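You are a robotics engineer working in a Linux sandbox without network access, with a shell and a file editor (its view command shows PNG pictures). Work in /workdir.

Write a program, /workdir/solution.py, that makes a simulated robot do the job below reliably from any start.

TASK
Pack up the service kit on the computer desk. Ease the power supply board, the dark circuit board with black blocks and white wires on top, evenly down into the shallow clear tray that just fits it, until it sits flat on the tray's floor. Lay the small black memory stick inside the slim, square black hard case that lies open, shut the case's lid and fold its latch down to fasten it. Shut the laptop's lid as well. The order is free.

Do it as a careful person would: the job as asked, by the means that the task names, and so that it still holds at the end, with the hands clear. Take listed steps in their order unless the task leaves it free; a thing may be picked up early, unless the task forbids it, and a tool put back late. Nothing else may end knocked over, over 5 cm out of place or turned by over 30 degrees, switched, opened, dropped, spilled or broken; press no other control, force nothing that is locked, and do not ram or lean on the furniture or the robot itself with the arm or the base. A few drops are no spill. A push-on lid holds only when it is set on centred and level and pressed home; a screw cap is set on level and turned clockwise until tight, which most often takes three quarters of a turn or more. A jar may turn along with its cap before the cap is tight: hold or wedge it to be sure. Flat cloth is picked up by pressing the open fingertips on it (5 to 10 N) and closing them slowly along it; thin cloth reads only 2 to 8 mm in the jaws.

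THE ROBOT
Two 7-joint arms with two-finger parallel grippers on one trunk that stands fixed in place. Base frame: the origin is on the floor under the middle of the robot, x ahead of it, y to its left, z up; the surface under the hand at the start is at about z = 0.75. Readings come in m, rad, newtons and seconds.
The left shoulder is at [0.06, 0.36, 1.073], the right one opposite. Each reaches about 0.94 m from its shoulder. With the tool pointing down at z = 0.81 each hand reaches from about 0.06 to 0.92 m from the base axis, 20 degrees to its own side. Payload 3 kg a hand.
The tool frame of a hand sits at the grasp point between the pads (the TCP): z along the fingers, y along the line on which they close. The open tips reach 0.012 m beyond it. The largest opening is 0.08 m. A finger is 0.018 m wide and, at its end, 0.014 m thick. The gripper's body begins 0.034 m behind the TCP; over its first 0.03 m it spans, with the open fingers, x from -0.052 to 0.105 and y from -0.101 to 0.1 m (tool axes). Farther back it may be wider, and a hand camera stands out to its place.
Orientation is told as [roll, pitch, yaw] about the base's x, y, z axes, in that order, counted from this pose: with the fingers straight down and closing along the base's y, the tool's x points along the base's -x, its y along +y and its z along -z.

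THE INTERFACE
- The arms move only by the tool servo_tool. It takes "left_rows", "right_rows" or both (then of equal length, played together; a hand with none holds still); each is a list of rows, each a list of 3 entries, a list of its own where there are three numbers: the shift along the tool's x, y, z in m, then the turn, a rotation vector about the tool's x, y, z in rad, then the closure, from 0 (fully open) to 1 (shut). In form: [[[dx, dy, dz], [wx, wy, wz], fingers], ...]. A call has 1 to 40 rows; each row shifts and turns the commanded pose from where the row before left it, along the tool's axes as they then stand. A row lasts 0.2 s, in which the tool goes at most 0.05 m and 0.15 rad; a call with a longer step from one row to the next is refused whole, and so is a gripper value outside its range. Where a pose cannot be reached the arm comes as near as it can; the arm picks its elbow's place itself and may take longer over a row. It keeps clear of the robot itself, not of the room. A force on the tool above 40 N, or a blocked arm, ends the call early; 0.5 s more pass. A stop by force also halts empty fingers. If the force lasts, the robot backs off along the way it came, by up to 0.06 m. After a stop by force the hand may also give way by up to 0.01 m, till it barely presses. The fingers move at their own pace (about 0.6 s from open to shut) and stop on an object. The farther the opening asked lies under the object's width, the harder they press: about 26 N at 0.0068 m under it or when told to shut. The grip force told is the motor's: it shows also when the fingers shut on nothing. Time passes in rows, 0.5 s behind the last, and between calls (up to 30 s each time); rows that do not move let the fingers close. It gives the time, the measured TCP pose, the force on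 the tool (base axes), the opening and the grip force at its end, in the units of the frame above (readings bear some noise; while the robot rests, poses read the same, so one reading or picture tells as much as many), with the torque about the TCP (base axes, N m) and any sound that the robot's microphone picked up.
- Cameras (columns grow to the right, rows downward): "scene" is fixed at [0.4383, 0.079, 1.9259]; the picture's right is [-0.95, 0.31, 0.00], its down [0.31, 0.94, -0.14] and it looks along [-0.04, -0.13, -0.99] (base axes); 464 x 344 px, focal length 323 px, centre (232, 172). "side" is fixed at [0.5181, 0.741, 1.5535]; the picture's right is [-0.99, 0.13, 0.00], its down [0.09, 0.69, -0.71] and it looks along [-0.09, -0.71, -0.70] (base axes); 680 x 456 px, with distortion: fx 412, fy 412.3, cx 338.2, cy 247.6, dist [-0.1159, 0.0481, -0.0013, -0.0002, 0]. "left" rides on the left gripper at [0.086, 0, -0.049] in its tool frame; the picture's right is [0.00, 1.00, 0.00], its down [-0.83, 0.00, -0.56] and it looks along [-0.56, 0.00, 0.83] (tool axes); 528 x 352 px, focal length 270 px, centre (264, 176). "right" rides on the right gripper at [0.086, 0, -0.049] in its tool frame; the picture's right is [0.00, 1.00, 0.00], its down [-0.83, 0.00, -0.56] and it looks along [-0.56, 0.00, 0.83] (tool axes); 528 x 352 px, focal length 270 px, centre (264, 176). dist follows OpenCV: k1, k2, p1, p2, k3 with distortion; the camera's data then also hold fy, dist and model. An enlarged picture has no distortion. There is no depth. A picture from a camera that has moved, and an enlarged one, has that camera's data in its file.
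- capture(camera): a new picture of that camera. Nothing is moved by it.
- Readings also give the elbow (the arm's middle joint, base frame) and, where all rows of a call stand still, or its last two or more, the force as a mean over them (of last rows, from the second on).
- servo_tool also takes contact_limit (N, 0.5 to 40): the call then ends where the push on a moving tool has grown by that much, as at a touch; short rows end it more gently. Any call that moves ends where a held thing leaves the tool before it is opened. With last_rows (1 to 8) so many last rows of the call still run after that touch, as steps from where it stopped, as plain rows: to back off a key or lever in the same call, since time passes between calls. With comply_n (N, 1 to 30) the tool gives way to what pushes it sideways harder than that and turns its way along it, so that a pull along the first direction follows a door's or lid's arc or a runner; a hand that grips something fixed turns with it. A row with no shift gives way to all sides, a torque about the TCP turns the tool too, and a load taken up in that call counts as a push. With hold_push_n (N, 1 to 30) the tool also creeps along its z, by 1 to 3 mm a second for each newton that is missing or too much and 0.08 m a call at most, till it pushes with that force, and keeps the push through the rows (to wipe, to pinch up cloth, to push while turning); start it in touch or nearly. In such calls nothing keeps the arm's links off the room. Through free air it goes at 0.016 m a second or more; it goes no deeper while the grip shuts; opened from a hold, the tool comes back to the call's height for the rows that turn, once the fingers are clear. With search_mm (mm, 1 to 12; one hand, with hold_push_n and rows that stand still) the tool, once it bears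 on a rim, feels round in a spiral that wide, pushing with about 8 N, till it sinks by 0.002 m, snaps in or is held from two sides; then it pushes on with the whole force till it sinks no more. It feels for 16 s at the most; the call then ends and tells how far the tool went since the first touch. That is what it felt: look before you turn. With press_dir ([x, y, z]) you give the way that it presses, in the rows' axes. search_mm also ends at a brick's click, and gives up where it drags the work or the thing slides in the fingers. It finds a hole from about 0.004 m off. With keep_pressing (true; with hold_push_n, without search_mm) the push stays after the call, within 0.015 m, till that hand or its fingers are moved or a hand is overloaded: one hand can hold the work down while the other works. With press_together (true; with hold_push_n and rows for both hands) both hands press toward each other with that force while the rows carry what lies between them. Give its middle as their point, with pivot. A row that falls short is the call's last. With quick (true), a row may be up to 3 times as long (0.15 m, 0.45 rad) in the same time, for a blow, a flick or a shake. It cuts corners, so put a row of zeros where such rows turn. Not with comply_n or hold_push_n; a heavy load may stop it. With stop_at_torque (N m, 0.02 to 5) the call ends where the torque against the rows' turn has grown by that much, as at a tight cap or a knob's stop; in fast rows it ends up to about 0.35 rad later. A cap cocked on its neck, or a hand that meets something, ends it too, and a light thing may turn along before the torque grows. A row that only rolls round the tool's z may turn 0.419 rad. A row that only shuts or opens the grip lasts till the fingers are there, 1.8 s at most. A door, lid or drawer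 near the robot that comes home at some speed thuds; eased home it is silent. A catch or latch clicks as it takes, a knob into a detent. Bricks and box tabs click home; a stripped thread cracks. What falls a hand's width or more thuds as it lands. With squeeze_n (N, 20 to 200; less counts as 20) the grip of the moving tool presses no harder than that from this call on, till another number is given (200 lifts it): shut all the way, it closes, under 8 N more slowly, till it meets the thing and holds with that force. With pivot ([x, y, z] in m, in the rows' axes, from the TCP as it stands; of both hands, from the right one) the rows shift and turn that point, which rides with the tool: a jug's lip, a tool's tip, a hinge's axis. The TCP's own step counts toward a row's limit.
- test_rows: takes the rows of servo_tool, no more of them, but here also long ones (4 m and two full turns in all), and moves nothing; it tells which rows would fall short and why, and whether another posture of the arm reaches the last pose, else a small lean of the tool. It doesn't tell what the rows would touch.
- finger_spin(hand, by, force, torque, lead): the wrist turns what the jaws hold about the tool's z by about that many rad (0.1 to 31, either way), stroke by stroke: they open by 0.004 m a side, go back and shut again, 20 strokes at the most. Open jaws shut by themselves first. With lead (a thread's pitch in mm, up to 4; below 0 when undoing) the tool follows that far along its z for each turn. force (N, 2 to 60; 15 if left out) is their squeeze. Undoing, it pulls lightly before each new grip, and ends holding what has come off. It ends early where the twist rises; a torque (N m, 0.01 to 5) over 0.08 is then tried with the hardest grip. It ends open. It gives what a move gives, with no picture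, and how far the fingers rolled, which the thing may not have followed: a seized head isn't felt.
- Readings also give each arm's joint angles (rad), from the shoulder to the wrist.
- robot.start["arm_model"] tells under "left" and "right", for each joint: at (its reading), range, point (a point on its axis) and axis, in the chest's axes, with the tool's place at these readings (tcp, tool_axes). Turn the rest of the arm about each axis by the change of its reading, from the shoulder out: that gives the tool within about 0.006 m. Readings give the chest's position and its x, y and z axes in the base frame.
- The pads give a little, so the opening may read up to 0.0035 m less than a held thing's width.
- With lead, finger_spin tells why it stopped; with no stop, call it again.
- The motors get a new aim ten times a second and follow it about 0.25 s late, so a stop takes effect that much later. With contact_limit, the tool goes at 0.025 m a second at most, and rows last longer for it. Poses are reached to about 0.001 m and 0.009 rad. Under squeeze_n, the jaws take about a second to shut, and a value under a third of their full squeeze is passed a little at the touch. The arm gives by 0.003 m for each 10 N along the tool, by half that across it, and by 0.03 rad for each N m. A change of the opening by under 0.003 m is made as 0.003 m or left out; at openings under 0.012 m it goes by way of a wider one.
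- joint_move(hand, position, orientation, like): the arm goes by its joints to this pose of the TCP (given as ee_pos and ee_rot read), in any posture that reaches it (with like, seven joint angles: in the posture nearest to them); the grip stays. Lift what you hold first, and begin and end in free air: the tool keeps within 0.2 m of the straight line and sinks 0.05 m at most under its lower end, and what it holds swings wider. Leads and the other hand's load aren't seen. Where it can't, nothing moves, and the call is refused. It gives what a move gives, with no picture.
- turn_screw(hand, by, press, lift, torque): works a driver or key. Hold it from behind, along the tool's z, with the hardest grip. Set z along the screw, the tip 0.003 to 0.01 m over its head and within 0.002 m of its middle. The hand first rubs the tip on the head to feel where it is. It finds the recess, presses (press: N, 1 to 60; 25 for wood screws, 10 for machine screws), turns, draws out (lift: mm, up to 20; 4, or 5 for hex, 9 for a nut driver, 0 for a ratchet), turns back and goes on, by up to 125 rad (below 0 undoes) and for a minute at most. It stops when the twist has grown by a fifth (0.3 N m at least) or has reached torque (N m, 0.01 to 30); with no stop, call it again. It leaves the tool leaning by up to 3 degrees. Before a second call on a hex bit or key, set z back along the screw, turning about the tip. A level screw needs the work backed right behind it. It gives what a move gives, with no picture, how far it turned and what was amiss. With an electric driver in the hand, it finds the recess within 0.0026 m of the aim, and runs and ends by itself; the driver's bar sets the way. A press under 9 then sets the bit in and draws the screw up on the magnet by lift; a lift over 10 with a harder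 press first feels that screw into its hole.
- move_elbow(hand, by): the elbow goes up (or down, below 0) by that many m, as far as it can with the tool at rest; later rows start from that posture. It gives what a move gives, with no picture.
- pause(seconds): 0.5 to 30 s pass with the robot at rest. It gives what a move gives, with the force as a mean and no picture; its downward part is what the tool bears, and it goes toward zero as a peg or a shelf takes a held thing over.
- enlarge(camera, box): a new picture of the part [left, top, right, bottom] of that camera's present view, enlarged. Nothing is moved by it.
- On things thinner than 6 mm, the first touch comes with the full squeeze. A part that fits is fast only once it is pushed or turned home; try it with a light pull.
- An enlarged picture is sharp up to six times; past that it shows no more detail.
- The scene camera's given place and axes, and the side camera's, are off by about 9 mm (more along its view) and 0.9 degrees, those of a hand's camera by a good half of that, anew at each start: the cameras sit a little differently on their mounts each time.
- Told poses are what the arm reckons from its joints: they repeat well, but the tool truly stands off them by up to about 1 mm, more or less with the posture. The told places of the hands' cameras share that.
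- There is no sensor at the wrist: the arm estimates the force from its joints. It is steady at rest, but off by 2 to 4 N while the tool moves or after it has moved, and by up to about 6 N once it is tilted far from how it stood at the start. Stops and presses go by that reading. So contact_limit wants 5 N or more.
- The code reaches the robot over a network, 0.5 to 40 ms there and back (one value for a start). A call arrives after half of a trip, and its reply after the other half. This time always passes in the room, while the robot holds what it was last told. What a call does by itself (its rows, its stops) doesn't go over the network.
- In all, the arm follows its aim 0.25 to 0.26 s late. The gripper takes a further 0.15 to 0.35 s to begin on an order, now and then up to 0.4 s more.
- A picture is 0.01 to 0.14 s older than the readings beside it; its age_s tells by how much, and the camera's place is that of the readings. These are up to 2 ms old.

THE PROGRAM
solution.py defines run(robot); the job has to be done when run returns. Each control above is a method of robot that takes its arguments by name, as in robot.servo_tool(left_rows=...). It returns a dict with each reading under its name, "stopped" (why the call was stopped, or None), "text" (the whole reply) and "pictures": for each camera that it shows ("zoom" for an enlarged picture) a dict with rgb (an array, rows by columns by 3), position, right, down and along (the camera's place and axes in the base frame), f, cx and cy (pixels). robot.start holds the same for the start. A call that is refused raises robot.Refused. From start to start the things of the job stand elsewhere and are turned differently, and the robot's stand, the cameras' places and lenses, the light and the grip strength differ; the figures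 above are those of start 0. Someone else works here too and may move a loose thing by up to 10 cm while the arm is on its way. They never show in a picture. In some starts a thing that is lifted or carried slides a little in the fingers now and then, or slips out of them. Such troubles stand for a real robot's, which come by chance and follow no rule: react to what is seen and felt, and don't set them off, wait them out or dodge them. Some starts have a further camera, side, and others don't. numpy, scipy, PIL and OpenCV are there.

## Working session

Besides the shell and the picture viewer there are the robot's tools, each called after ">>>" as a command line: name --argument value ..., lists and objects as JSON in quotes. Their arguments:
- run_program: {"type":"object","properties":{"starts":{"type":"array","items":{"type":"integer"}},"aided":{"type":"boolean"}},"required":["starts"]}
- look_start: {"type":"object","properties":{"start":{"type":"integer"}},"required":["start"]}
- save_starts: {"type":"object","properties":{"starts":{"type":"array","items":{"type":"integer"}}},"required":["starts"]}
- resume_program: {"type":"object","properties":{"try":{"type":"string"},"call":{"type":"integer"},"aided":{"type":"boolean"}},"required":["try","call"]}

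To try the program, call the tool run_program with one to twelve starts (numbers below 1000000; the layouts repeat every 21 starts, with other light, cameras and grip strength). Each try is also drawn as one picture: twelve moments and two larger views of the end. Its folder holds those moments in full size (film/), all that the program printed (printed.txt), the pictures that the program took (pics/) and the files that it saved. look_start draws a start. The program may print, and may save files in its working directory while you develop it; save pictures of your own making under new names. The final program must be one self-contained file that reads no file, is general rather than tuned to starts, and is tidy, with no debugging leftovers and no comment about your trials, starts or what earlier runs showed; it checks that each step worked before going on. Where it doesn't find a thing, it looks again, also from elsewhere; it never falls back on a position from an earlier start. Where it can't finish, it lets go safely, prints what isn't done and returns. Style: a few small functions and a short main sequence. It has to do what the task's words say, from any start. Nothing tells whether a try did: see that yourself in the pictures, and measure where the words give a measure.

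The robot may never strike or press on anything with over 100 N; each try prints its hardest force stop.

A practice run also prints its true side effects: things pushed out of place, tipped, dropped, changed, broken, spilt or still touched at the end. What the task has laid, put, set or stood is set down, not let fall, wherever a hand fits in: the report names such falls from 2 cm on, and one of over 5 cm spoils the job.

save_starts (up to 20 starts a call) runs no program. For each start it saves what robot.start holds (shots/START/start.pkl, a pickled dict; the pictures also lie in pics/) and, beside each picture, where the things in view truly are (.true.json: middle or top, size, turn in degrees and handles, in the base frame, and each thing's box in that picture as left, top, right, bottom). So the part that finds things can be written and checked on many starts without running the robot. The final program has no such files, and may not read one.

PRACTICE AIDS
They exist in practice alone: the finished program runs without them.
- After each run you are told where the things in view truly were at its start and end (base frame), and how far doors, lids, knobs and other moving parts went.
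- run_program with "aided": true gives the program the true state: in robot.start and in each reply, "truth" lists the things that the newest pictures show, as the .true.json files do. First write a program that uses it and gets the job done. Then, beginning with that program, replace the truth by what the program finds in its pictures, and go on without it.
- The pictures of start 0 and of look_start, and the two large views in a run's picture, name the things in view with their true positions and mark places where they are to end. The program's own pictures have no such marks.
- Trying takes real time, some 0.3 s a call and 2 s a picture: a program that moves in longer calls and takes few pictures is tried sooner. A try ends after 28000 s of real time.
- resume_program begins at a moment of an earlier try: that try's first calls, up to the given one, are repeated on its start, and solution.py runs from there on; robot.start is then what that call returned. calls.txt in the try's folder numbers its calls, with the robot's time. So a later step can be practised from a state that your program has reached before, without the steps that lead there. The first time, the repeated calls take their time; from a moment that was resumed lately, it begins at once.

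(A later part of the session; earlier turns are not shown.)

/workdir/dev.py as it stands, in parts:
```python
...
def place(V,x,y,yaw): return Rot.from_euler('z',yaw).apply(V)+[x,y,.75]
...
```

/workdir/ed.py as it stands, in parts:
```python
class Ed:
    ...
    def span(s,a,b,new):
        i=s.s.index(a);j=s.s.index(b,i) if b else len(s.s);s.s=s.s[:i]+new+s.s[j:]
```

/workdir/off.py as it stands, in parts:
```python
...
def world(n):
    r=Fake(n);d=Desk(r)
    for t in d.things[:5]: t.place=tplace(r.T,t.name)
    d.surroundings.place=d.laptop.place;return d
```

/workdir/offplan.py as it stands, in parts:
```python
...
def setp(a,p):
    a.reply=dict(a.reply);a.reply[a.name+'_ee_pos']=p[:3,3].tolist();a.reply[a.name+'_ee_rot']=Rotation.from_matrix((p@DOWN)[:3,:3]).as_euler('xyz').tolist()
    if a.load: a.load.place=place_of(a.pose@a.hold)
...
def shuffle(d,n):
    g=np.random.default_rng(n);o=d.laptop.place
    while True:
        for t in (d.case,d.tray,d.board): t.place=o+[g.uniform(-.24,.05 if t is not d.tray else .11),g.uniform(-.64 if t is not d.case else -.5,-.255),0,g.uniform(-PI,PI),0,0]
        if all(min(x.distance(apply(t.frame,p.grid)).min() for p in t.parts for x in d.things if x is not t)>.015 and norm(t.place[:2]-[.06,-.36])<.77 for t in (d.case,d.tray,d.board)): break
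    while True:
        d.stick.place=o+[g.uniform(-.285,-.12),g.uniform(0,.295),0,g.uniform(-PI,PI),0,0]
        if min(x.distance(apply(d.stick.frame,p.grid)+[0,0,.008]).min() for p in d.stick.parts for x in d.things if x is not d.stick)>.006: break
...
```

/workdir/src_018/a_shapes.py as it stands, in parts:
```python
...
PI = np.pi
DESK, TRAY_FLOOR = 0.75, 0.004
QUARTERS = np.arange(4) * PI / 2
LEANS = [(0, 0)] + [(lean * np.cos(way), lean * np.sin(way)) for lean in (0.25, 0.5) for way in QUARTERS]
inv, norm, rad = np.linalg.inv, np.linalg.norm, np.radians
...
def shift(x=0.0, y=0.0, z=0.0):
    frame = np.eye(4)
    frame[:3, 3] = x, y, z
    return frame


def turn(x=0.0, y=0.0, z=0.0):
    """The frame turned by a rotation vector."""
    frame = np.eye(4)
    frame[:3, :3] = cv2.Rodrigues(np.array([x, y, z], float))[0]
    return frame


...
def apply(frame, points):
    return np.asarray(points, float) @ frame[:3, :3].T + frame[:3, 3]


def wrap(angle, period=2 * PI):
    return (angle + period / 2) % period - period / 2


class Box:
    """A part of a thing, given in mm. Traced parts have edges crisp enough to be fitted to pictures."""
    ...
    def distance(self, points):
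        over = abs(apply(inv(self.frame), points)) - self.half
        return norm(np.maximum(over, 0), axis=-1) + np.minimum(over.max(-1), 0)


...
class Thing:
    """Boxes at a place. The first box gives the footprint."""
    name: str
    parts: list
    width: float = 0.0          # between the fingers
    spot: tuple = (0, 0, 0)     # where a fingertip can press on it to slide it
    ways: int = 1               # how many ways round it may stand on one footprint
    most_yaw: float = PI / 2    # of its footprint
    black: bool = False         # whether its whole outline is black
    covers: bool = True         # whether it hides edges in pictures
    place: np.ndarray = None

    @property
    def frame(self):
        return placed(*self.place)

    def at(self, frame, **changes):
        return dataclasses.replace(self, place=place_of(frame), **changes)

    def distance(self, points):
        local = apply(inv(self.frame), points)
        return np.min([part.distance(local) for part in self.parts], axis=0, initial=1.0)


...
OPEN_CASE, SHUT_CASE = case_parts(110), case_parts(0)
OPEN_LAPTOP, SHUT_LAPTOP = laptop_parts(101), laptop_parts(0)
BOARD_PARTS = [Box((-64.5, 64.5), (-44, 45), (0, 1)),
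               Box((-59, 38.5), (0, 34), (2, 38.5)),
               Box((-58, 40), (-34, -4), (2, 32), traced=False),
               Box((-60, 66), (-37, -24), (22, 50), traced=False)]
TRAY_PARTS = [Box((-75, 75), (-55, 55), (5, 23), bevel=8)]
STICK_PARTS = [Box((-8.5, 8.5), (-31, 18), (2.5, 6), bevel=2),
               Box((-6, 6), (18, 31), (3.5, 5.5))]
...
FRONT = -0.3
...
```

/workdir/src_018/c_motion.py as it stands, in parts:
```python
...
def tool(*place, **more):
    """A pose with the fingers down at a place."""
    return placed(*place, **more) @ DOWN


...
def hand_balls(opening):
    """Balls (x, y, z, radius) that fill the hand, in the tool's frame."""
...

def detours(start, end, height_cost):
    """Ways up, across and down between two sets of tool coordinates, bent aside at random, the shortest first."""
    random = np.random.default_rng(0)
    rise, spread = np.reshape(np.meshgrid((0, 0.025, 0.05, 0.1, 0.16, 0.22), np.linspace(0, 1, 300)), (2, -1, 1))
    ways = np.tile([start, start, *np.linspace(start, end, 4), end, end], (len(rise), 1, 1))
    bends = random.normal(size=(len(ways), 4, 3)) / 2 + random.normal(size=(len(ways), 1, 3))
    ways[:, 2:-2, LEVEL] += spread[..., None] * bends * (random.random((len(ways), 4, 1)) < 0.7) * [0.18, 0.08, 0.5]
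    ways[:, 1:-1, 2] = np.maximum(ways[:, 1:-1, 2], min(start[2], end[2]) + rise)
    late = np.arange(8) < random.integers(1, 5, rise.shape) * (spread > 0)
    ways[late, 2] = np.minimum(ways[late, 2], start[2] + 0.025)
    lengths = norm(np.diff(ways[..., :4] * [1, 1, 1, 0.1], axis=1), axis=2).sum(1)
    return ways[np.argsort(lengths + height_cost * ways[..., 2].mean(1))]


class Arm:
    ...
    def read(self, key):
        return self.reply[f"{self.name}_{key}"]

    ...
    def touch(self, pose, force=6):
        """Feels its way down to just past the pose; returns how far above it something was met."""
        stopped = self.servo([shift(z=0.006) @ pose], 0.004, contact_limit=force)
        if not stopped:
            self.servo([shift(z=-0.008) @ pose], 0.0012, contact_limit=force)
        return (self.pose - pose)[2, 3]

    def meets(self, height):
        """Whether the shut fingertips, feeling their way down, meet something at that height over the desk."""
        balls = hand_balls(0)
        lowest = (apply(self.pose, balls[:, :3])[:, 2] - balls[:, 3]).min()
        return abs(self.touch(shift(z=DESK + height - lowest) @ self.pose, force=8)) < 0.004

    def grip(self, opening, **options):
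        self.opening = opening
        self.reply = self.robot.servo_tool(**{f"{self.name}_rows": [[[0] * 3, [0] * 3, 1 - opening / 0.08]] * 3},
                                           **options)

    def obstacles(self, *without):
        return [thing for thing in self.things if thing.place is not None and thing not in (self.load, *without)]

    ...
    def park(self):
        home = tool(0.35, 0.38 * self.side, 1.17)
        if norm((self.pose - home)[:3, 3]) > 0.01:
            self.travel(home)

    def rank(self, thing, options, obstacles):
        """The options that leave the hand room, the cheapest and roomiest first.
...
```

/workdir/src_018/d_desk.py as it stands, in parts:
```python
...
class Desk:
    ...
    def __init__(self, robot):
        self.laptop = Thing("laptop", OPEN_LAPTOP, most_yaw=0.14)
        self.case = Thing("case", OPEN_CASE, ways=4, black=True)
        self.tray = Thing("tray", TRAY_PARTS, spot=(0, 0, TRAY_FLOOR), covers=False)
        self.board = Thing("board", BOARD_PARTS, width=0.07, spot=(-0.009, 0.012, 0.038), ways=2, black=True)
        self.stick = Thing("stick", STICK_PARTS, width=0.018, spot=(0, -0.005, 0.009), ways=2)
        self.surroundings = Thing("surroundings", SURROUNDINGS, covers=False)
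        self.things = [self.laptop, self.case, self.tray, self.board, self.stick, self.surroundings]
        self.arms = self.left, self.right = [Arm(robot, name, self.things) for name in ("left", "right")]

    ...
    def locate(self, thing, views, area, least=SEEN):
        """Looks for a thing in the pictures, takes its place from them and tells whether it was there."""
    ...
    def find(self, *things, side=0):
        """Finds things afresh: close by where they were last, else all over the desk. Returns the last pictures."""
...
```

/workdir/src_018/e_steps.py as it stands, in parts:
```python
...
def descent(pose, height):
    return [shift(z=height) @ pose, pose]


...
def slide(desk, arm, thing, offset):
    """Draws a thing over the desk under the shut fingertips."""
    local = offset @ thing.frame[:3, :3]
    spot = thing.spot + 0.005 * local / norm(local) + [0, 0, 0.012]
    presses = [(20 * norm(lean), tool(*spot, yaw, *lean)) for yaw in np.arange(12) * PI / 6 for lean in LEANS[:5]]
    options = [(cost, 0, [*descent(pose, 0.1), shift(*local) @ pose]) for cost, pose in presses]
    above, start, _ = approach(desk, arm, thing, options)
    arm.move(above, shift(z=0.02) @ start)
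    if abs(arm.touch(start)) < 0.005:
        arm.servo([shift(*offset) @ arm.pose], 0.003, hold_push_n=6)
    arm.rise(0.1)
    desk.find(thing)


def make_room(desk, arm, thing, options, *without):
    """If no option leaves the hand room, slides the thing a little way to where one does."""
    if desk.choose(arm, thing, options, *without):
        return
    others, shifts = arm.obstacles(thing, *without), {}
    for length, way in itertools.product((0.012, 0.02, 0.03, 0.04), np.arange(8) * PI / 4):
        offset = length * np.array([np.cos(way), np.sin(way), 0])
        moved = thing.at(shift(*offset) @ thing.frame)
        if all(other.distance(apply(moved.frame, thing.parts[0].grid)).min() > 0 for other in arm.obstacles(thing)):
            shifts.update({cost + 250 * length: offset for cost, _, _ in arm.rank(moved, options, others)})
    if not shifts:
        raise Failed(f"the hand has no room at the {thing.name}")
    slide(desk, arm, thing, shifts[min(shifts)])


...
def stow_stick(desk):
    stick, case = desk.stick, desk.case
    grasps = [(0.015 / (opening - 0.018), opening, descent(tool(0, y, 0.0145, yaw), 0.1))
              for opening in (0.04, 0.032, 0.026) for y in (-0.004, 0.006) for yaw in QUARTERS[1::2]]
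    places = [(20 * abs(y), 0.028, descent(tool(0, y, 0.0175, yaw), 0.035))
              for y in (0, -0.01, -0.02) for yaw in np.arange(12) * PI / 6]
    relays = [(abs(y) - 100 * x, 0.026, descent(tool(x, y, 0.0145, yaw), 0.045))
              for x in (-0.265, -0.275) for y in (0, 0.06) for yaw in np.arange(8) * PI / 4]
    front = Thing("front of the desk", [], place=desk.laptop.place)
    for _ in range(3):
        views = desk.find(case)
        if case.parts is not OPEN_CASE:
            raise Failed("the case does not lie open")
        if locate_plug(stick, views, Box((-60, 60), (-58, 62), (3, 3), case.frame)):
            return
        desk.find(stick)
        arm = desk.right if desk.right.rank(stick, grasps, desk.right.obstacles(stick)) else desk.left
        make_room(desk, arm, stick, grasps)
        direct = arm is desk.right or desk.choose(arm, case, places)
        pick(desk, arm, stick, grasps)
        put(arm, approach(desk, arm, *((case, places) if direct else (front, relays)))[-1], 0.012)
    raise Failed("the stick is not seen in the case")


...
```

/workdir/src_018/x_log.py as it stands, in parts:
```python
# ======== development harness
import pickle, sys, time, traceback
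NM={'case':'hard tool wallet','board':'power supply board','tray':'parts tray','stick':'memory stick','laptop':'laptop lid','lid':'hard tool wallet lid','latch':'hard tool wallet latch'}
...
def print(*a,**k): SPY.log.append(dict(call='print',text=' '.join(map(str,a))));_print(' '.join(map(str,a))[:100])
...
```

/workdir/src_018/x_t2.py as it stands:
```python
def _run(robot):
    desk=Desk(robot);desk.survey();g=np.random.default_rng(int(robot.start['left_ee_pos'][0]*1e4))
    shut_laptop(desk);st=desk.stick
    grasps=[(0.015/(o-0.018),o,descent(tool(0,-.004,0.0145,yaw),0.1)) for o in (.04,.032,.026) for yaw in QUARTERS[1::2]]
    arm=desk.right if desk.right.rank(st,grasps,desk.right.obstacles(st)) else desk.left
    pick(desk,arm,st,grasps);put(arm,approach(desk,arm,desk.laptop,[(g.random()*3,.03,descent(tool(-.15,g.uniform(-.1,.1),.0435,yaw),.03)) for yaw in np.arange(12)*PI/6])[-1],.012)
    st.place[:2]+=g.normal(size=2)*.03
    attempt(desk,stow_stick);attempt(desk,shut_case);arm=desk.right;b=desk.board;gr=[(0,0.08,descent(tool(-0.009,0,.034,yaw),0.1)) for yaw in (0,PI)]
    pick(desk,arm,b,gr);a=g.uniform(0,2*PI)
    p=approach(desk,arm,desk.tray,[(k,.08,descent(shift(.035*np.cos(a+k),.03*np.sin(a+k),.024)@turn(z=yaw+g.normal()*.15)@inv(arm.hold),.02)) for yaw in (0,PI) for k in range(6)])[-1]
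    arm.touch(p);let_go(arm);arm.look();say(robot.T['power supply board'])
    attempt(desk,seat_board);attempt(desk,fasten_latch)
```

```bash
cat /tmp/bash_jobs.1000/2d5a57928661/stdout /tmp/bash_jobs.1000/2d5a57928661/stderr
```

```text
104 13s 1444444444444444 drag stick   | l:stick
107 14s 1444444444444444 r:stick | drag tray [ 0. 12.] 
109 49s 14444444444444444444 stow_stick: the hand has no room at the stick | Not done: stow the stick | Not done: shut the case | Not done: fasten the latch
110 29s 14444444444444444444 r:stick | fasten_latch: the hand has no room at the case | Not done: fasten the latch high stick 0.47
112 46s 14444444444444444444 stow_stick: the hand has no room at the stick | Not done: stow the stick | Not done: shut the case | Not done: fasten the latch
113 21s 1444444444444444 drag stick   | l:stick
117 49s 14444444444444444444 stow_stick: the hand has no room at the stick | Not done: stow the stick | Not done: shut the case | Not done: fasten the latch
119 23s 14444444444444444444 l:stick | r:stick | drag board [ 0. 30.]  | fasten_latch: the hand has no room at the case | Not done: fasten the latch
121 20s 144444444444444444 drag stick [-21. -21.]  | l:stick | r:stick
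123 26s 14444444444444444444 drag stick   | l:stick | r:stick | drag board [ 0. 30.]  | fasten_latch: the hand has no room at the case | Not done: fasten the latch
124 44s 14444444444444444444 stow_stick: the hand has no room at the stick | Not done: stow the stick | Not done: shut the case | Not done: fasten the latch
128 21s 144444444444444444 drag stick [ 0. 12.]  | l:stick | r:stick
129 29s 14444444444444444444 drag stick [-14.  14.]  | l:stick | r:stick | fasten_latch: the hand has no room at the case | Not done: fasten the latch
131 18s 14444444444444444444 r:stick | shut_case: the hand has no room at the case | Not done: shut the case | Not done: fasten the latch
133 39s 14444444444444444444 stow_stick: the hand has no room at the stick | Not done: stow the stick | Not done: shut the case | Not done: fasten the latch
134 52s 14444444444444444444 stow_stick: the hand has no room at the stick | Not done: stow the stick | Not done: shut the case | Not done: fasten the latch
141 17s 144444444444444444 drag stick [-8.  8.]  | l:stick | r:stick
144 20s 144444444444444444 drag stick [-12.   0.]  | l:stick | r:stick
150 10s 1444444444444444 l:stick | drag board [ 0. 30.] 
152 30s 14444444444444444444 drag stick  [-2.62 -0.25 -0.  ] | l:stick | r:stick | fasten_latch: the hand has no room at the case | Not done: fasten the latch high stick 0.59
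157 33s 14444444444444444444 stow_stick: the hand has no room at the stick | Not done: stow the stick | Not done: shut the case | Not done: fasten the latch
158 17s 144444444444444444 drag stick [-12.   0.]  | l:stick | r:stick

real	11m27.067s
user	22m14.766s
sys	0m0.603s
```

```bash
cd /workdir && cat off.py | head -30; cat > t18.py <<'E'
exec(open('offplan.py').read().split("if __name__")[0])
for n in (109,112,117,124,133,134,157):
    d=world(n%21);shuffle(d,n);_print(n,'stick',(d.stick.place-d.laptop.place)[:2].round(3),round(np.degrees(d.stick.place[3])),d.laptop.place[:2])
for n in (110,119,123,129,131,152):
    d=world(n%21);shuffle(d,n);_print(n,[(t.name,(t.place-d.laptop.place)[:2].round(3).tolist(),round(np.degrees(t.place[3]))) for t in (d.case,d.tray,d.board)],d.laptop.place[:2])
_print('real')
for n in range(21):
    d=world(n);latch=apply(d.case.frame,[0,-.068,.012]);_print(n,(d.stick.place-d.laptop.place)[:2].round(3),'latch gap %.3f'%min(t.distance(latch) for t in d.things if t not in(d.case,d.board,d.stick)),end=' | ')
E
python3 t18.py
```

```text
import pickle,sys
from truth import truth
exec(''.join(open('src/'+f).read() for f in('a_shapes.py','b_vision.py','c_motion.py','d_desk.py','e_steps.py','x_log.py')))
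print=_print
class Fake:
    def __init__(s,n): s.start=pickle.load(open(f'shots/{n}/start.pkl','rb'));s.T=truth(n)
    def test_rows(s,**k): return {}
    capture=test_rows;Refused=KeyboardInterrupt
def world(n):
    r=Fake(n);d=Desk(r)
    for t in d.things[:5]: t.place=tplace(r.T,t.name)
    d.surroundings.place=d.laptop.place;return d
109 stick [-0.126  0.246] -10 [0.649 0.15 ]
112 stick [-0.126  0.234] 174 [0.699 0.1  ]
117 stick [-0.127  0.276] -168 [0.699 0.15 ]
124 stick [-0.136  0.279] 23 [0.699 0.1  ]
133 stick [-0.137  0.277] -157 [0.699 0.1  ]
134 stick [-0.121  0.279] 86 [0.599 0.15 ]
157 stick [-0.121  0.258] 41 [0.649 0.15 ]
110 [('case', [0.03, -0.374], 77), ('tray', [-0.064, -0.548], 135), ('board', [-0.22, -0.369], -145)] [0.799 0.05 ]
119 [('case', [0.037, -0.321], 115), ('tray', [-0.19, -0.349], -171), ('board', [-0.077, -0.634], 22)] [0.699 0.15 ]
123 [('case', [-0.008, -0.373], -97), ('tray', [-0.182, -0.448], 30), ('board', [-0.187, -0.634], -10)] [0.699 0.15 ]
129 [('case', [-0.002, -0.26], 171), ('tray', [-0.208, -0.586], 148), ('board', [-0.156, -0.416], 18)] [0.749 0.15 ]
131 [('case', [0.021, -0.43], -47), ('tray', [-0.188, -0.52], -35), ('board', [-0.191, -0.335], 179)] [0.799 0.05 ]
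152 [('case', [0.001, -0.442], 34), ('tray', [-0.145, -0.578], -134), ('board', [-0.137, -0.291], 123)] [0.799 0.05 ]
real
0 [-0.179  0.288] latch gap 0.086 | 1 [-0.128  0.192] latch gap 0.101 | 2 [-0.218  0.276] latch gap 0.188 | 3 [-0.183  0.286] latch gap 0.150 | 4 [-0.213  0.272] latch gap 0.065 | 5 [-0.28   0.053] latch gap 0.094 | 6 [-0.128  0.192] latch gap 0.063 | 7 [-0.229  0.28 ] latch gap 0.152 | 8 [-0.219  0.264] latch gap 0.137 | 9 [-0.274  0.103] latch gap 0.147 | 10 [-0.278  0.053] latch gap 0.113 | 11 [-0.209  0.268] latch gap 0.202 | 12 [-0.29   0.073] latch gap 0.128 | 13 [-0.267  0.153] latch gap 0.175 | 14 [-0.128  0.192] latch gap 0.139 | 15 [-0.153  0.274] latch gap 0.213 | 16 [-0.277  0.121] latch gap 0.160 | 17 [-0.185  0.29 ] latch gap 0.072 | 18 [-0.175  0.275] latch gap 0.032 | 19 [-0.21   0.265] latch gap 0.149 | 20 [-0.128  0.191] latch gap 0.119 | 
```

```bash
cd /workdir && cat > t19.py <<'E'
exec(open('offplan.py').read().split("if __name__")[0])
def one(a):
    global OUT,NV,HIGH;OUT=[];NV=[];HIGH={}
    x,y,yaw=a;d=world(0);d.laptop.parts=SHUT_LAPTOP;d.stick.place=d.laptop.place+[x,y,0,yaw,0,0]
    if min(t.distance(apply(d.stick.frame,p.grid)+[0,0,.008]).min() for p in d.stick.parts for t in d.things if t is not d.stick)<.002: return '.'
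    d.find=lambda *a,**k:[];d.right.park();setp(d.left,tool(.4,.3,1.0))
    grasps = [(0.015 / (opening - 0.018), opening, descent(tool(0, y, 0.0145, yaw), 0.1))
              for opening in (0.04, 0.032, 0.026) for y in (-0.004, 0.006) for yaw in QUARTERS[1::2]]
    try: make_room(d,d.left,d.stick,grasps)
    except Failed: return 'S' if 'slide' in traceback.format_exc().split('make_room')[-1] else 'N'
    if not OUT: return 'o'
    return str(int(round(norm([float(v) for v in OUT[0].split('[')[-1][:-1].split()][1:])*4)))
if __name__=='__main__':
    xs=np.arange(-.17,-.02,.02);ys=np.arange(.19,.305,.02);yaws=np.arange(4)*PI/4
    R=np.array(Pool(2).map(one,list(itertools.product(xs,ys,yaws)),4)).reshape(len(xs),len(ys),4)
    _print('      ',*['%.2f'%y for y in ys])
    for x,r in zip(xs,R): _print('%.3f'%x,*[''.join(c) for c in r])
E
time python3 t19.py
```

```text
       0.19 0.21 0.23 0.25 0.27 0.29
-0.170 .... 00o. 0ooo 00oo 000o 000o
-0.150 ..0. 1ooo 0ooo 00oo 000o 0N1o
-0.130 ..0. N0oo N0oo N0o0 NN11 NNSS
-0.110 ..1. N111 N111 NNS1 NNSS NNNS
-0.090 ..S. NN.. N... N... N... N..N
-0.070 ..N. .... .... .... .... ....
-0.050 ..N. .... .... .... .... ....
-0.030 ..N. .... .... .... .... ....
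real	1m20.151s
user	2m35.417s
sys	0m0.391s
```

```bash
cd /workdir && python3 - <<'E'
from ed import Ed
with Ed('c_motion.py') as e:
    e('''def detours(''','''def fingertip(pose):
    """Where the shut fingers first meet a level surface."""
    balls = hand_balls(0)
    bottoms = apply(pose, balls[:, :3]) - np.outer(balls[:, 3], [0, 0, 1])
    return bottoms[bottoms[:, 2] < bottoms[:, 2].min() + 0.0005].mean(0)


def detours(''')
    e.span('''        balls = hand_balls(0)
        lowest''','''    def grip(''','''        return abs(self.touch(shift(z=DESK + height - fingertip(self.pose)[2]) @ self.pose, force=8)) < 0.004

''')
with Ed('e_steps.py') as e:
    e.span('''    spot = thing.spot + 0.005''','''    above, start, _''','''    spot, options = thing.spot + 0.005 * local / norm(local), []
    for yaw, lean in itertools.product(np.arange(12) * PI / 6, LEANS):
        hand = tool(0, 0, 0, yaw, *lean)
        press = shift(*spot - fingertip(hand)) @ hand
        options.append((20 * norm(lean), 0, [*descent(press, 0.1), shift(*local) @ press]))
''')
    e.span('''    for length, way in itertools.product((0.012''','''    if not shifts''','''    for way in np.arange(8) * PI / 4:
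        for length in np.arange(0.012, thing.leeway, 0.009):
            offset = length * np.array([np.cos(way), np.sin(way), 0])
            moved = thing.at(shift(*offset) @ thing.frame)
            if min(other.distance(apply(moved.frame, thing.parts[0].grid)).min() for other in arm.obstacles(thing)) < 0:
                break
            shifts.update({cost + 250 * length: offset for cost, _, _ in arm.rank(moved, options, others)})
''')
with Ed('a_shapes.py') as e:
    e('''    ways: int = 1 ''','''    leeway: float = 0.04        # how far it may be slid
    ways: int = 1 ''')
with Ed('d_desk.py') as e:
    e('''spot=(-0.009, 0.012, 0.038), ways=2, black=True)''','''spot=(-0.009, 0.012, 0.038), leeway=0.09, ways=2,
                           black=True)''')
    e('''spot=(0, -0.005, 0.009), ways=2)''','''spot=(0, -0.005, 0.009), leeway=0.12, ways=2)''')
E
sed -i "s/    return str(int(round.*/    return 'abc'[int(round(norm([float(v) for v in OUT[0].split('[')[-1][:-1].split()][1:])*4))]/" t19.py; time python3 t19.py
```

```text
       0.19 0.21 0.23 0.25 0.27 0.29
-0.170 .... aao. aooo aaoo aaao aaao
-0.150 ..a. booo aooo aaoo aaao abao
-0.130 ..a. aaoo aaoo aaoa bbbc bScc
-0.110 ..b. bbbb bbbb bbcb cSSc SSSS
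-0.090 ..N. NS.. S... c... S... S..S
-0.070 ..N. .... .... .... .... ....
-0.050 ..N. .... .... .... .... ....
-0.030 ..S. .... .... .... .... ....
real	3m6.915s
user	6m1.932s
sys	0m0.421s
```

```bash
cd /workdir && python3 - <<'E'
from ed import Ed
with Ed('a_shapes.py') as e:
    e('''    spot: tuple = (0, 0, 0)     # where a fingertip can press on it to slide it
''','''    patch: Box = None           # where a fingertip can press on it to slide it
''')
with Ed('d_desk.py') as e:
    e.span('''        self.case = Thing(''','''        self.surroundings = ''','''        self.case = Thing("case", OPEN_CASE, ways=4, black=True, patch=Box((-30, 30), (-30, 30), (30, 30)))
        self.tray = Thing("tray", TRAY_PARTS, covers=False, patch=Box((-15, 15), (-15, 15), (4, 4)))
        self.board = Thing("board", BOARD_PARTS, ways=2, black=True, width=0.07, leeway=0.09,
                           patch=Box((-25, 5), (9, 21), (38, 38)))
        self.stick = Thing("stick", STICK_PARTS, ways=2, width=0.018, leeway=0.13,
                           patch=Box((-4, 4), (-25, 13), (9, 9)))
''')
with Ed('e_steps.py') as e:
    e('''thing.spot + 0.005 * local / norm(local), []''','''apply(thing.patch.frame, thing.patch.half * local / norm(local)), []''')
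    e('''    desk.find(case)
    above, over, down, home =''','''    desk.find(case)
    make_room(desk, arm, case, options)
    above, over, down, home =''')
E
time python3 t19.py; python3 offplan.py "[110,119,123,129,131,152]" | cut -c1-250
```

```text
       0.19 0.21 0.23 0.25 0.27 0.29
-0.170 .... aao. aooo aaoo aaao aaao
-0.150 ..a. booo aooo aaoo aaao abao
-0.130 ..a. aaoo aaoo aaoa bbab bSbc
-0.110 ..b. bbaa bbbb bSbb cSSc SSSS
-0.090 ..N. NS.. S... c... S... S..S
-0.070 ..N. .... .... .... .... ....
-0.050 ..N. .... .... .... .... ....
-0.030 ..S. .... .... .... .... ....
110 21s 14444444444444444444 r:stick | fasten_latch: the hand has no room at the case | Not done: fasten the latch high stick 0.47
119 14s 1444444444444444444 l:stick | r:stick | drag board [ 0. 30.] [-1.57 -0.    0.  ] | drag case [-15. -15.] [-2.09 -0.    0.  ]
123 21s 14444444444444444444 drag stick [-30.   0.] [ 0. -0.  0.] | l:stick | r:stick | drag board [ 0. 30.] [-1.05 -0.    0.  ] | drag case [15. 15.] [ 1.57 -0.    0.  ]
129 16s 1444444444444444444 drag stick [-15.  15.] [ 2.09 -0.    0.  ] | l:stick | r:stick | drag case [  0. -21.] [ 3.14 -0.    0.  ]
131 13s 14444444444444444444 r:stick | shut_case: the hand has no room at the case | Not done: shut the case | Not done: fasten the latch
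152 28s 1444444444444444444 drag stick [-39.   0.] [-2.62 -0.25 -0.  ] | l:stick | r:stick | drag case [-21.   0.] [ 1.05 -0.    0.  ] high stick 0.59
real	3m13.253s
user	6m13.327s
sys	0m0.448s
```

```bash
cd /workdir && python3 - <<'E'
from ed import Ed
with Ed('a_shapes.py') as e:
    e('''QUARTERS = np.arange(4) * PI / 2
LEANS = [(0, 0)] + [(lean * np.cos(way), lean * np.sin(way)) for lean in (0.25, 0.5) for way in QUARTERS]
''','')
    e('''def wrap(angle, period=2 * PI):
    return (angle + period / 2) % period - period / 2
''','''def wrap(angle):
    return (angle + PI) % (2 * PI) - PI


def around(count):
    """So many angles, evenly spread over a full turn."""
    return np.arange(count) * 2 * PI / count


def leans(count, *angles):
    """No lean, and leans by these angles to so many sides."""
    return [(0, 0)] + [(angle * np.cos(way), angle * np.sin(way)) for angle in angles for way in around(count)]
''')
with Ed('b_vision.py') as e:
    e('np.arange(thing.ways) * 2 * PI / thing.ways','around(thing.ways)')
with Ed('d_desk.py') as e:
    e('LEANS[:5]','leans(4, 0.25)')
with Ed('e_steps.py') as e:
    e('itertools.product(np.arange(12) * PI / 6, LEANS)','itertools.product(around(12), leans(8, 0.25, 0.5))')
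    e('np.arange(8) * PI / 4','around(8)')
    e('np.arange(12) * PI / 6','around(12)')
    e('QUARTERS[1::2]','(-PI / 2, PI / 2)')
    e('QUARTERS, LEANS','around(4), leans(4, 0.25, 0.5)')
    e('QUARTERS','around(4)')
E
grep -n "wrap(\|LEANS\|QUARTERS" src/[a-e]*.py src/x_t2.py pv.py bench.py rep.py offplan.py| cut -c1-150; time python3 t19.py
```

```text
src/a_shapes.py:52:def wrap(angle):
src/c_motion.py:86:        place[3] = middle + wrap(place[3] - middle)
src/d_desk.py:52:            frames = [frame for frame in frames if abs(wrap(place_of(frame)[3] - thing.place[3])) < PI / 4]
src/x_t2.py:4:    grasps=[(0.015/(o-0.018),o,descent(tool(0,-.004,0.0145,yaw),0.1)) for o in (.04,.032,.026) for yaw in QUARTERS[1::2]]
pv.py:16:    d=t.place-tplace(T,t.name);return f'{t.name[:2]} {d[0]*1e3:4.1f} {d[1]*1e3:4.1f} {np.degrees(wrap(d[3],PI if t.name=="tray" else 2*PI)):4
bench.py:20:            def wrong(g): e=g.place-true;return norm(e[:2])>.012 or (th.name!='stick' and abs(wrap(e[3],PI if th.name=='tray' else 2*PI))>multiprocessing.pool.RemoteTraceback: 
"""
Traceback (most recent call last):
  File "/workdir/t19.py", line 8, in one
    for opening in (0.04, 0.032, 0.026) for y in (-0.004, 0.006) for yaw in QUARTERS[1::2]]
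                                                                            ^^^^^^^^
NameError: name 'QUARTERS' is not defined
"""

The above exception was the direct cause of the following exception:

Traceback (most recent call last):
  File "/workdir/t19.py", line 15, in <module>
    R=np.array(Pool(2).map(one,list(itertools.product(xs,ys,yaws)),4)).reshape(len(xs),len(ys),4)
               ~~~~~~~~~~~^^^^^^^^^^^^^^^^^^^^^^^^^^^^^^^^^^^^^^^^^^^
NameError: name 'QUARTERS' is not defined

real	0m1.261s
user	0m1.871s
sys	0m0.197s
```

```bash
cd /workdir && sed -i 's/^import pickle, sys, time, traceback/&\nQUARTERS=around(4)\ndef wrap(a,p=2*PI): return (a+p\/2)%p-p\/2/' src/x_log.py && time python3 t19.py
```

```text
       0.19 0.21 0.23 0.25 0.27 0.29
-0.170 .... aao. aooo aaoo aaao aaao
-0.150 ..a. booo aooo aaoo aaao abao
-0.130 ..a. aaoo aaoo aaoa bbab bbbc
-0.110 ..b. bbaa bbbb bbbb ccSb cScS
-0.090 ..N. NS.. S... c... S... S..S
-0.070 ..N. .... .... .... .... ....
-0.050 ..N. .... .... .... .... ....
-0.030 ..S. .... .... .... .... ....
real	2m59.127s
user	5m53.603s
sys	0m0.387s
```

```bash
cd /workdir && python3 - <<'E'
from ed import Ed
with Ed('d_desk.py') as e:
    e('''    def choose(self, arm''','''    @property
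    def top(self):
        return Box((1000 * FRONT, 200), (-700, 310), (-20, 20), self.laptop.frame)

    def choose(self, arm''')
    e('''            area = Box((-300, 200), (-700, 310), (0, 0), self.laptop.frame)
''','')
    e('self.locate(thing, views, area, least))]','self.locate(thing, views, self.top, least))]')
with Ed('e_steps.py') as e:
    e('''    for way in around(8):
        for length''','''    for way in around(16):
        for length''')
    e('''            if min(other.distance(apply(moved.frame, thing.parts[0].grid)).min() for other in arm.obstacles(thing)) < 0:
''','''            gap = min(other.distance(apply(moved.frame, thing.parts[0].grid)).min() for other in arm.obstacles(thing))
            if gap < 0 or desk.top.distance([*moved.place[:2], DESK]) > -0.012:
''')
E
sed -n '/^def slide/,/^def pick/p' src/e_steps.py; time python3 offplan.py "[0,1,5,6,14,17,20,18,109,112,117,124,133,134,157]" | cut -c1-200
```

```text
def slide(desk, arm, thing, offset):
    """Draws a thing over the desk under the shut fingertips."""
    local = offset @ thing.frame[:3, :3]
    spot, options = apply(thing.patch.frame, thing.patch.half * local / norm(local)), []
    for yaw, lean in itertools.product(around(12), leans(8, 0.25, 0.5)):
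        hand = tool(0, 0, 0, yaw, *lean)
        press = shift(*spot - fingertip(hand)) @ hand
        options.append((20 * norm(lean), 0, [*descent(press, 0.1), shift(*local) @ press]))
    above, start, _ = approach(desk, arm, thing, options)
    arm.move(above, shift(z=0.02) @ start)
    if abs(arm.touch(start)) < 0.005:
        arm.servo([shift(*offset) @ arm.pose], 0.003, hold_push_n=6)
    arm.rise(0.1)
    desk.find(thing)


def make_room(desk, arm, thing, options, *without):
    """If no option leaves the hand room, slides the thing a little way to where one does."""
    if desk.choose(arm, thing, options, *without):
        return
    others, shifts = arm.obstacles(thing, *without), {}
    for way in around(16):
        for length in np.arange(0.012, thing.leeway, 0.009):
            offset = length * np.array([np.cos(way), np.sin(way), 0])
            moved = thing.at(shift(*offset) @ thing.frame)
            gap = min(other.distance(apply(moved.frame, thing.parts[0].grid)).min() for other in arm.obstacles(thing))
            if gap < 0 or desk.top.distance([*moved.place[:2], DESK]) > -0.012:
                break
            shifts.update({cost + 250 * length: offset for cost, _, _ in arm.rank(moved, options, others)})
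    if not shifts:
        raise Failed(f"the hand has no room at the {thing.name}")
    slide(desk, arm, thing, shifts[min(shifts)])


def pick(desk, arm, thing, options):
0 14s 1444444444444444 l:stick | drag tray [-21.   0.] [-1.57 -0.    0.  ]
1 20s 14444444444444444 drag stick [-8. 19.] [ 2.09 -0.    0.  ] | l:stick | drag tray [-21.   0.] [-2.62 -0.    0.  ]
5 12s 1444444444444444 r:stick | drag board [ 0. 30.] [ 2.09 -0.    0.  ]
6 22s 1444444444444444 drag stick [-8. 19.] [ 2.09 -0.    0.  ] | l:stick
14 19s 1444444444444444 drag stick [-8. 19.] [ 2.09 -0.    0.  ] | l:stick
17 21s 144444444444443334 l:stick | r:stick | drag tray [-11.  -5.] [ 1.05 -0.    0.  ] high stick 0.36
20 21s 1444444444444444 drag stick [-8. 19.] [ 2.09 -0.    0.  ] | l:stick
18 11s 144444444444444 l:stick
109 19s 1444444444444444 drag stick [-57.   0.] [ 0.52 -0.    0.  ] | l:stick
112 17s 1444444444444444 drag stick [-57.   0.] [-2.62 -0.    0.  ] | l:stick
117 18s 1444444444444444 drag stick [-57.   0.] [-2.62 -0.    0.5 ] | l:stick
124 39s 1444444444444444 drag stick [-44. -18.] [ 0.    0.18 -0.18] | l:stick high stick 0.81
133 17s 1444444444444444 drag stick [-44. -18.] [ 3.14 -0.18  0.18] | l:stick
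134 39s 1444444444444444 drag stick [-28. -28.] [-1.05 -0.18 -0.18] | l:stick high stick 0.55
157 15s 1444444444444444 drag stick [-44. -18.] [-0.52 -0.    0.  ] | l:stick
real	2m39.819s
user	5m2.073s
sys	0m0.340s
```

```bash
cd /workdir && cat src/x_t2.py && cat > src/x_t3.py <<'E'
# staging: push the stick into the pocket by the bag; slide the shut case
_stow,_latch=stow_stick,fasten_latch;STAGED=set()
def stow_stick(desk):
    if 's' not in STAGED:
        STAGED.add('s');desk.find(desk.stick);rel=(desk.stick.place-desk.laptop.place)[:3]
        goal=np.array([-.108,rel[1]+.003,0]) if rel[1]>.23 else np.array([-.085,.19,0])
        slide(desk,desk.left,desk.stick,goal-rel);print('staged',(desk.stick.place-desk.laptop.place)[:2].round(3))
    _stow(desk)
def fasten_latch(desk):
    if 'c' not in STAGED:
        STAGED.add('c');desk.find(desk.case);a=desk.case.place.copy();slide(desk,desk.right,desk.case,np.array([.015,-.015,0]));print('case',(desk.case.place-a)[:4].round(3))
    _latch(desk)
E
./build.sh x_log.py x_t3.py
```

```text
def _run(robot):
    desk=Desk(robot);desk.survey();g=np.random.default_rng(int(robot.start['left_ee_pos'][0]*1e4))
    shut_laptop(desk);st=desk.stick
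    grasps=[(0.015/(o-0.018),o,descent(tool(0,-.004,0.0145,yaw),0.1)) for o in (.04,.032,.026) for yaw in QUARTERS[1::2]]
    arm=desk.right if desk.right.rank(st,grasps,desk.right.obstacles(st)) else desk.left
    pick(desk,arm,st,grasps);put(arm,approach(desk,arm,desk.laptop,[(g.random()*3,.03,descent(tool(-.15,g.uniform(-.1,.1),.0435,yaw),.03)) for yaw in np.arange(12)*PI/6])[-1],.012)
    st.place[:2]+=g.normal(size=2)*.03
    attempt(desk,stow_stick);attempt(desk,shut_case);arm=desk.right;b=desk.board;gr=[(0,0.08,descent(tool(-0.009,0,.034,yaw),0.1)) for yaw in (0,PI)]
    pick(desk,arm,b,gr);a=g.uniform(0,2*PI)
    p=approach(desk,arm,desk.tray,[(k,.08,descent(shift(.035*np.cos(a+k),.03*np.sin(a+k),.024)@turn(z=yaw+g.normal()*.15)@inv(arm.hold),.02)) for yaw in (0,PI) for k in range(6)])[-1]
    arm.touch(p);let_go(arm);arm.look();say(robot.T['power supply board'])
    attempt(desk,seat_board);attempt(desk,fasten_latch)
1023 ../solution.py
```

>>> run_program --starts '[336,342,351,354]' --aided true

```text
start 336: the program ran to its end; ended at 578 s after 460 calls; force stops 0; side effects: none; picture: runs/019_start336/film.png
truly, at the start (base frame, m): power supply board middle [0.439, -0.379, 0.774], turned 148.0 degrees; parts tray top [0.764, -0.266, 0.754], turned 86.0 degrees; memory stick middle [0.47, 0.388, 0.754], turned 137.0 degrees; hard tool wallet middle [0.519, -0.187, 0.761], turned 119.0 degrees; hard tool wallet lid middle [0.437, -0.233, 0.834], turned to 110.0 degrees (shut 0.0, open 110.0); hard tool wallet latch middle [0.413, -0.246, 0.905], turned to 80.0 degrees (shut 0.0, open 80.0); laptop lid middle [0.67, 0.1, 0.887], turned to 101.0 degrees (shut 0.0, open 125.0); sheet of notes middle [0.755, 0.131, 1.334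], its own corners [[0.691, 0.236, 1.3], [0.691, 0.026, 1.3], [0.832, 0.026, 1.341], [0.832, 0.236, 1.341]], 92% lying open; oil bottle middle [0.79, 0.2, 1.176], turned -90.0 degrees; black cable pouch middle [0.848, 0.043, 1.178], turned -90.0 degrees; small glue bottle middle [0.77, 0.272, 1.156], turned -90.0 degrees; lacquer can middle [0.775, -0.018, 1.449], turned -140.0 degrees; black box file middle [0.865, -0.065, 1.216], turned -90.0 degrees; flux remover can middle [0.871, 0.091, 1.431], turned -130.0 degrees; cream box middle [0.83, 0.06, 0.981], turned -90.0 degrees; washer tin middle [0.79, 0.24, 0.976], turned -90.0 degrees
truly, at the end (base frame, m): power supply board middle [0.746, -0.265, 0.778], turned 86.0 degrees; parts tray top [0.745, -0.266, 0.754], turned 86.0 degrees; memory stick middle [0.553, -0.213, 0.758], turned -63.0 degrees; hard tool wallet middle [0.528, -0.201, 0.761], turned 119.0 degrees; hard tool wallet lid middle [0.526, -0.202, 0.776], turned to -0.0 degrees (shut 0.0, open 110.0); hard tool wallet latch middle [0.588, -0.168, 0.768], turned to 0.0 degrees (shut 0.0, open 80.0); laptop lid middle [0.534, 0.1, 0.775], turned to -0.0 degrees (shut 0.0, open 125.0); red screwdriver middle [0.415, 0.57, 0.747], turned -90.0 degrees; long red screwdriver middle [0.462, 0.57, 0.734], turned -60.0 degrees; grey screwdriver middle [0.463, 0.526, 0.732], turned -30.0 degrees; yellow ruler middle [0.445, 0.328, 0.751], turned -80.0 degrees; small glue bottle middle [0.77, 0.272, 1.156], turned -90.0 degrees; white mains lead hank middle [0.686, 0.42, 0.894], turned -90.0 degrees; black socket driver middle [0.509, 0.482, 0.744], turned -90.0 degrees; short black lead middle [0.458, 0.465, 0.749], turned -90.0 degrees
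truly, parts that move: hard tool wallet lid turns from 0 (shut) to 110 (open) degrees: 110 at the start, -0 to 110 on the way, -0 at the end; hard tool wallet latch turns from 0 (shut) to 80 (open) degrees: 80 at the start, 0 to 80 on the way, 0 at the end; laptop lid turns from 0 (shut) to 125 (open) degrees: 101 at the start, -0 to 101 on the way, -0 at the end; laptop power button slides from 0 (shut) to 2 (open) mm: -0 at the start, -0 to 0.2 on the way, 0.2 at the end
stow_stick: the hand has no room at the stick
case [ 0.012 -0.011  0.    -0.014]

start 342: the program ran to its end; ended at 574 s after 447 calls; force stops 0; side effects: none; picture: runs/019_start342/film.png
truly, at the start (base frame, m): power supply board middle [0.412, -0.405, 0.774], turned 36.0 degrees; parts tray top [0.66, -0.337, 0.754], turned -120.0 degrees; memory stick middle [0.521, 0.341, 0.754], turned -75.0 degrees; hard tool wallet middle [0.521, -0.14, 0.761], turned -151.0 degrees; hard tool wallet lid middle [0.566, -0.222, 0.834], turned to 110.0 degrees (shut 0.0, open 110.0); hard tool wallet latch middle [0.58, -0.246, 0.905], turned to 80.0 degrees (shut 0.0, open 80.0); laptop lid middle [0.67, 0.15, 0.887], turned to 101.0 degrees (shut 0.0, open 125.0); sheet of notes middle [0.755, 0.181, 1.334], its own corners [[0.691, 0.286, 1.3], [0.691, 0.076, 1.3], [0.832, 0.076, 1.341], [0.832, 0.286, 1.341]], 92% lying open; oil bottle middle [0.79, 0.25, 1.176], turned -90.0 degrees; black cable pouch middle [0.849, 0.093, 1.178], turned -90.0 degrees; small glue bottle middle [0.77, 0.322, 1.156], turned -90.0 degrees; lacquer can middle [0.775, 0.032, 1.449], turned -140.0 degrees; black box file middle [0.865, -0.015, 1.216], turned -90.0 degrees; cream box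 middle [0.83, 0.11, 0.981], turned -90.0 degrees; washer tin middle [0.79, 0.29, 0.976], turned -90.0 degrees; flux remover can middle [0.871, 0.141, 1.431], turned -130.0 degrees
truly, at the end (base frame, m): power supply board middle [0.66, -0.338, 0.778], turned 60.0 degrees; parts tray top [0.66, -0.337, 0.754], turned -120.0 degrees; memory stick middle [0.535, -0.151, 0.758], turned -151.0 degrees; hard tool wallet middle [0.538, -0.156, 0.761], turned -151.0 degrees; hard tool wallet lid middle [0.539, -0.157, 0.776], turned to -0.0 degrees (shut 0.0, open 110.0); hard tool wallet latch middle [0.505, -0.095, 0.768], turned to 0.0 degrees (shut 0.0, open 80.0); laptop lid middle [0.535, 0.15, 0.775], turned to -0.0 degrees (shut 0.0, open 125.0); small glue bottle middle [0.77, 0.322, 1.156], turned -90.0 degrees; small white cap middle [0.455, 0.338, 0.757], turned -90.0 degrees; yellow ruler middle [0.445, 0.378, 0.751], turned -80.0 degrees; white mains lead hank middle [0.686, 0.47, 0.894], turned -90.0 degrees
truly, parts that move: hard tool wallet lid turns from 0 (shut) to 110 (open) degrees: 110 at the start, -0 to 110 on the way, -0 at the end; hard tool wallet latch turns from 0 (shut) to 80 (open) degrees: 80 at the start, 0 to 80 on the way, 0 at the end; laptop lid turns from 0 (shut) to 125 (open) degrees: 101 at the start, -0 to 101 on the way, -0 at the end; laptop power button slides from 0 (shut) to 2 (open) mm: -0 at the start, -0 to 0.2 on the way, 0.2 at the end
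stow_stick: the hand has no room at the stick
case [ 0.013 -0.011  0.    -0.003]

start 351: the program ran to its end; ended at 563 s after 434 calls; force stops 0; side effects: none; picture: runs/019_start351/film.png
truly, at the start (base frame, m): power supply board middle [0.445, -0.411, 0.774], turned 16.0 degrees; parts tray top [0.684, -0.485, 0.754], turned -63.0 degrees; memory stick middle [0.495, 0.374, 0.754], turned 131.0 degrees; hard tool wallet middle [0.424, -0.246, 0.761], turned 7.0 degrees; hard tool wallet lid middle [0.413, -0.153, 0.834], turned to 110.0 degrees (shut 0.0, open 110.0); hard tool wallet latch middle [0.41, -0.126, 0.905], turned to 80.0 degrees (shut 0.0, open 80.0); laptop lid middle [0.67, 0.1, 0.887], turned to 101.0 degrees (shut 0.0, open 125.0); sheet of notes middle [0.755, 0.131, 1.334], its own corners [[0.691, 0.236, 1.3], [0.691, 0.026, 1.3], [0.832, 0.026, 1.341], [0.832, 0.236, 1.341]], 92% lying open; black cable pouch middle [0.848, 0.043, 1.178], turned -90.0 degrees; oil bottle middle [0.79, 0.2, 1.176], turned -90.0 degrees; lacquer can middle [0.775, -0.018, 1.449], turned -140.0 degrees; black box file middle [0.865, -0.065, 1.216], turned -90.0 degrees; small glue bottle middle [0.77, 0.272, 1.156], turned -90.0 degrees; cream box middle [0.83, 0.06, 0.981], turned -90.0 degrees; flux remover can middle [0.871, 0.091, 1.431], turned -130.0 degrees; small speaker middle [0.86, -0.064, 1.021], turned -90.0 degrees
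truly, at the end (base frame, m): power supply board middle [0.684, -0.482, 0.778], turned -63.0 degrees; parts tray top [0.684, -0.485, 0.754], turned -63.0 degrees; memory stick middle [0.459, -0.223, 0.758], turned -145.0 degrees; hard tool wallet middle [0.437, -0.252, 0.761], turned 7.0 degrees; hard tool wallet lid middle [0.437, -0.25, 0.776], turned to -0.0 degrees (shut 0.0, open 110.0); hard tool wallet latch middle [0.445, -0.321, 0.768], turned to 0.0 degrees (shut 0.0, open 80.0); laptop lid middle [0.534, 0.1, 0.775], turned to -0.0 degrees (shut 0.0, open 125.0); red screwdriver middle [0.415, 0.57, 0.747], turned -90.0 degrees; long red screwdriver middle [0.462, 0.57, 0.734], turned -60.0 degrees; grey screwdriver middle [0.463, 0.526, 0.732], turned -30.0 degrees; yellow ruler middle [0.442, 0.332, 0.751], turned -80.0 degrees; small glue bottle middle [0.77, 0.272, 1.156], turned -90.0 degrees; white mains lead hank middle [0.686, 0.42, 0.894], turned -90.0 degrees; small white cap middle [0.455, 0.288, 0.757], turned -90.0 degrees; black socket driver middle [0.509, 0.482, 0.744], turned -90.0 degrees; short black lead middle [0.458, 0.465, 0.749], turned -90.0 degrees
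truly, parts that move: hard tool wallet lid turns from 0 (shut) to 110 (open) degrees: 110 at the start, -0 to 110 on the way, -0 at the end; hard tool wallet latch turns from 0 (shut) to 80 (open) degrees: 80 at the start, 0 to 80 on the way, 0 at the end; laptop lid turns from 0 (shut) to 125 (open) degrees: 101 at the start, -0 to 101 on the way, -0 at the end; laptop power button slides from 0 (shut) to 2 (open) mm: -0 at the start, -0 to 0.2 on the way, 0.2 at the end
stow_stick: the hand has no room at the stick
case [ 0.014 -0.012  0.     0.002]

start 354: the program ran to its end; ended at 606 s after 496 calls; force stops 0; side effects: none; picture: runs/019_start354/film.png
truly, at the start (base frame, m): power supply board middle [0.514, -0.439, 0.774], turned -81.0 degrees; parts tray top [0.742, -0.438, 0.754], turned -162.0 degrees; memory stick middle [0.523, 0.425, 0.754], turned -66.0 degrees; hard tool wallet middle [0.602, -0.118, 0.761], turned -180.0 degrees; hard tool wallet lid middle [0.602, -0.212, 0.834], turned to 110.0 degrees (shut 0.0, open 110.0); hard tool wallet latch middle [0.602, -0.239, 0.905], turned to 80.0 degrees (shut 0.0, open 80.0); laptop lid middle [0.72, 0.15, 0.887], turned to 101.0 degrees (shut 0.0, open 125.0); sheet of notes middle [0.805, 0.181, 1.334], its own corners [[0.741, 0.286, 1.3], [0.741, 0.076, 1.3], [0.882, 0.076, 1.341], [0.882, 0.286, 1.341]], 92% lying open; black cable pouch middle [0.898, 0.093, 1.178], turned -90.0 degrees; washer tin middle [0.84, 0.29, 0.976], turned -90.0 degrees; cream box middle [0.88, 0.11, 0.981], turned -90.0 degrees; laptop middle [0.594, 0.15, 0.761], turned -90.0 degrees; laptop power button middle [0.68, 0.005, 0.77], slid to -0.0 (shut 0.0, open 0.002); black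 box file middle [0.915, -0.015, 1.216], turned -90.0 degrees; small speaker middle [0.91, -0.014, 1.021], turned -90.0 degrees; small white cap middle [0.505, 0.338, 0.757], turned -90.0 degrees
truly, at the end (base frame, m): power supply board middle [0.74, -0.437, 0.778], turned -162.0 degrees; parts tray top [0.742, -0.438, 0.754], turned -162.0 degrees; memory stick middle [0.617, -0.139, 0.758], turned -179.0 degrees; hard tool wallet middle [0.617, -0.136, 0.761], turned -179.0 degrees; hard tool wallet lid middle [0.617, -0.138, 0.776], turned to -0.0 degrees (shut 0.0, open 110.0); hard tool wallet latch middle [0.616, -0.067, 0.768], turned to 0.1 degrees (shut 0.0, open 80.0); laptop lid middle [0.584, 0.15, 0.775], turned to -0.0 degrees (shut 0.0, open 125.0); small white cap middle [0.505, 0.338, 0.757], turned -90.0 degrees; yellow ruler middle [0.495, 0.378, 0.751], turned -80.0 degrees
truly, parts that move: hard tool wallet lid turns from 0 (shut) to 110 (open) degrees: 110 at the start, -0 to 110 on the way, -0 at the end; hard tool wallet latch turns from 0 (shut) to 80 (open) degrees: 80 at the start, 0.1 to 80 on the way, 0.1 at the end; laptop lid turns from 0 (shut) to 125 (open) degrees: 101 at the start, -0 to 101 on the way, -0 at the end; laptop power button slides from 0 (shut) to 2 (open) mm: -0 at the start, -0 to 0.2 on the way, 0.2 at the end
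stow_stick: the hand has no room at the stick
seat_board: the board slipped out of the fingers
case [ 0.015 -0.014  0.     0.002]
```

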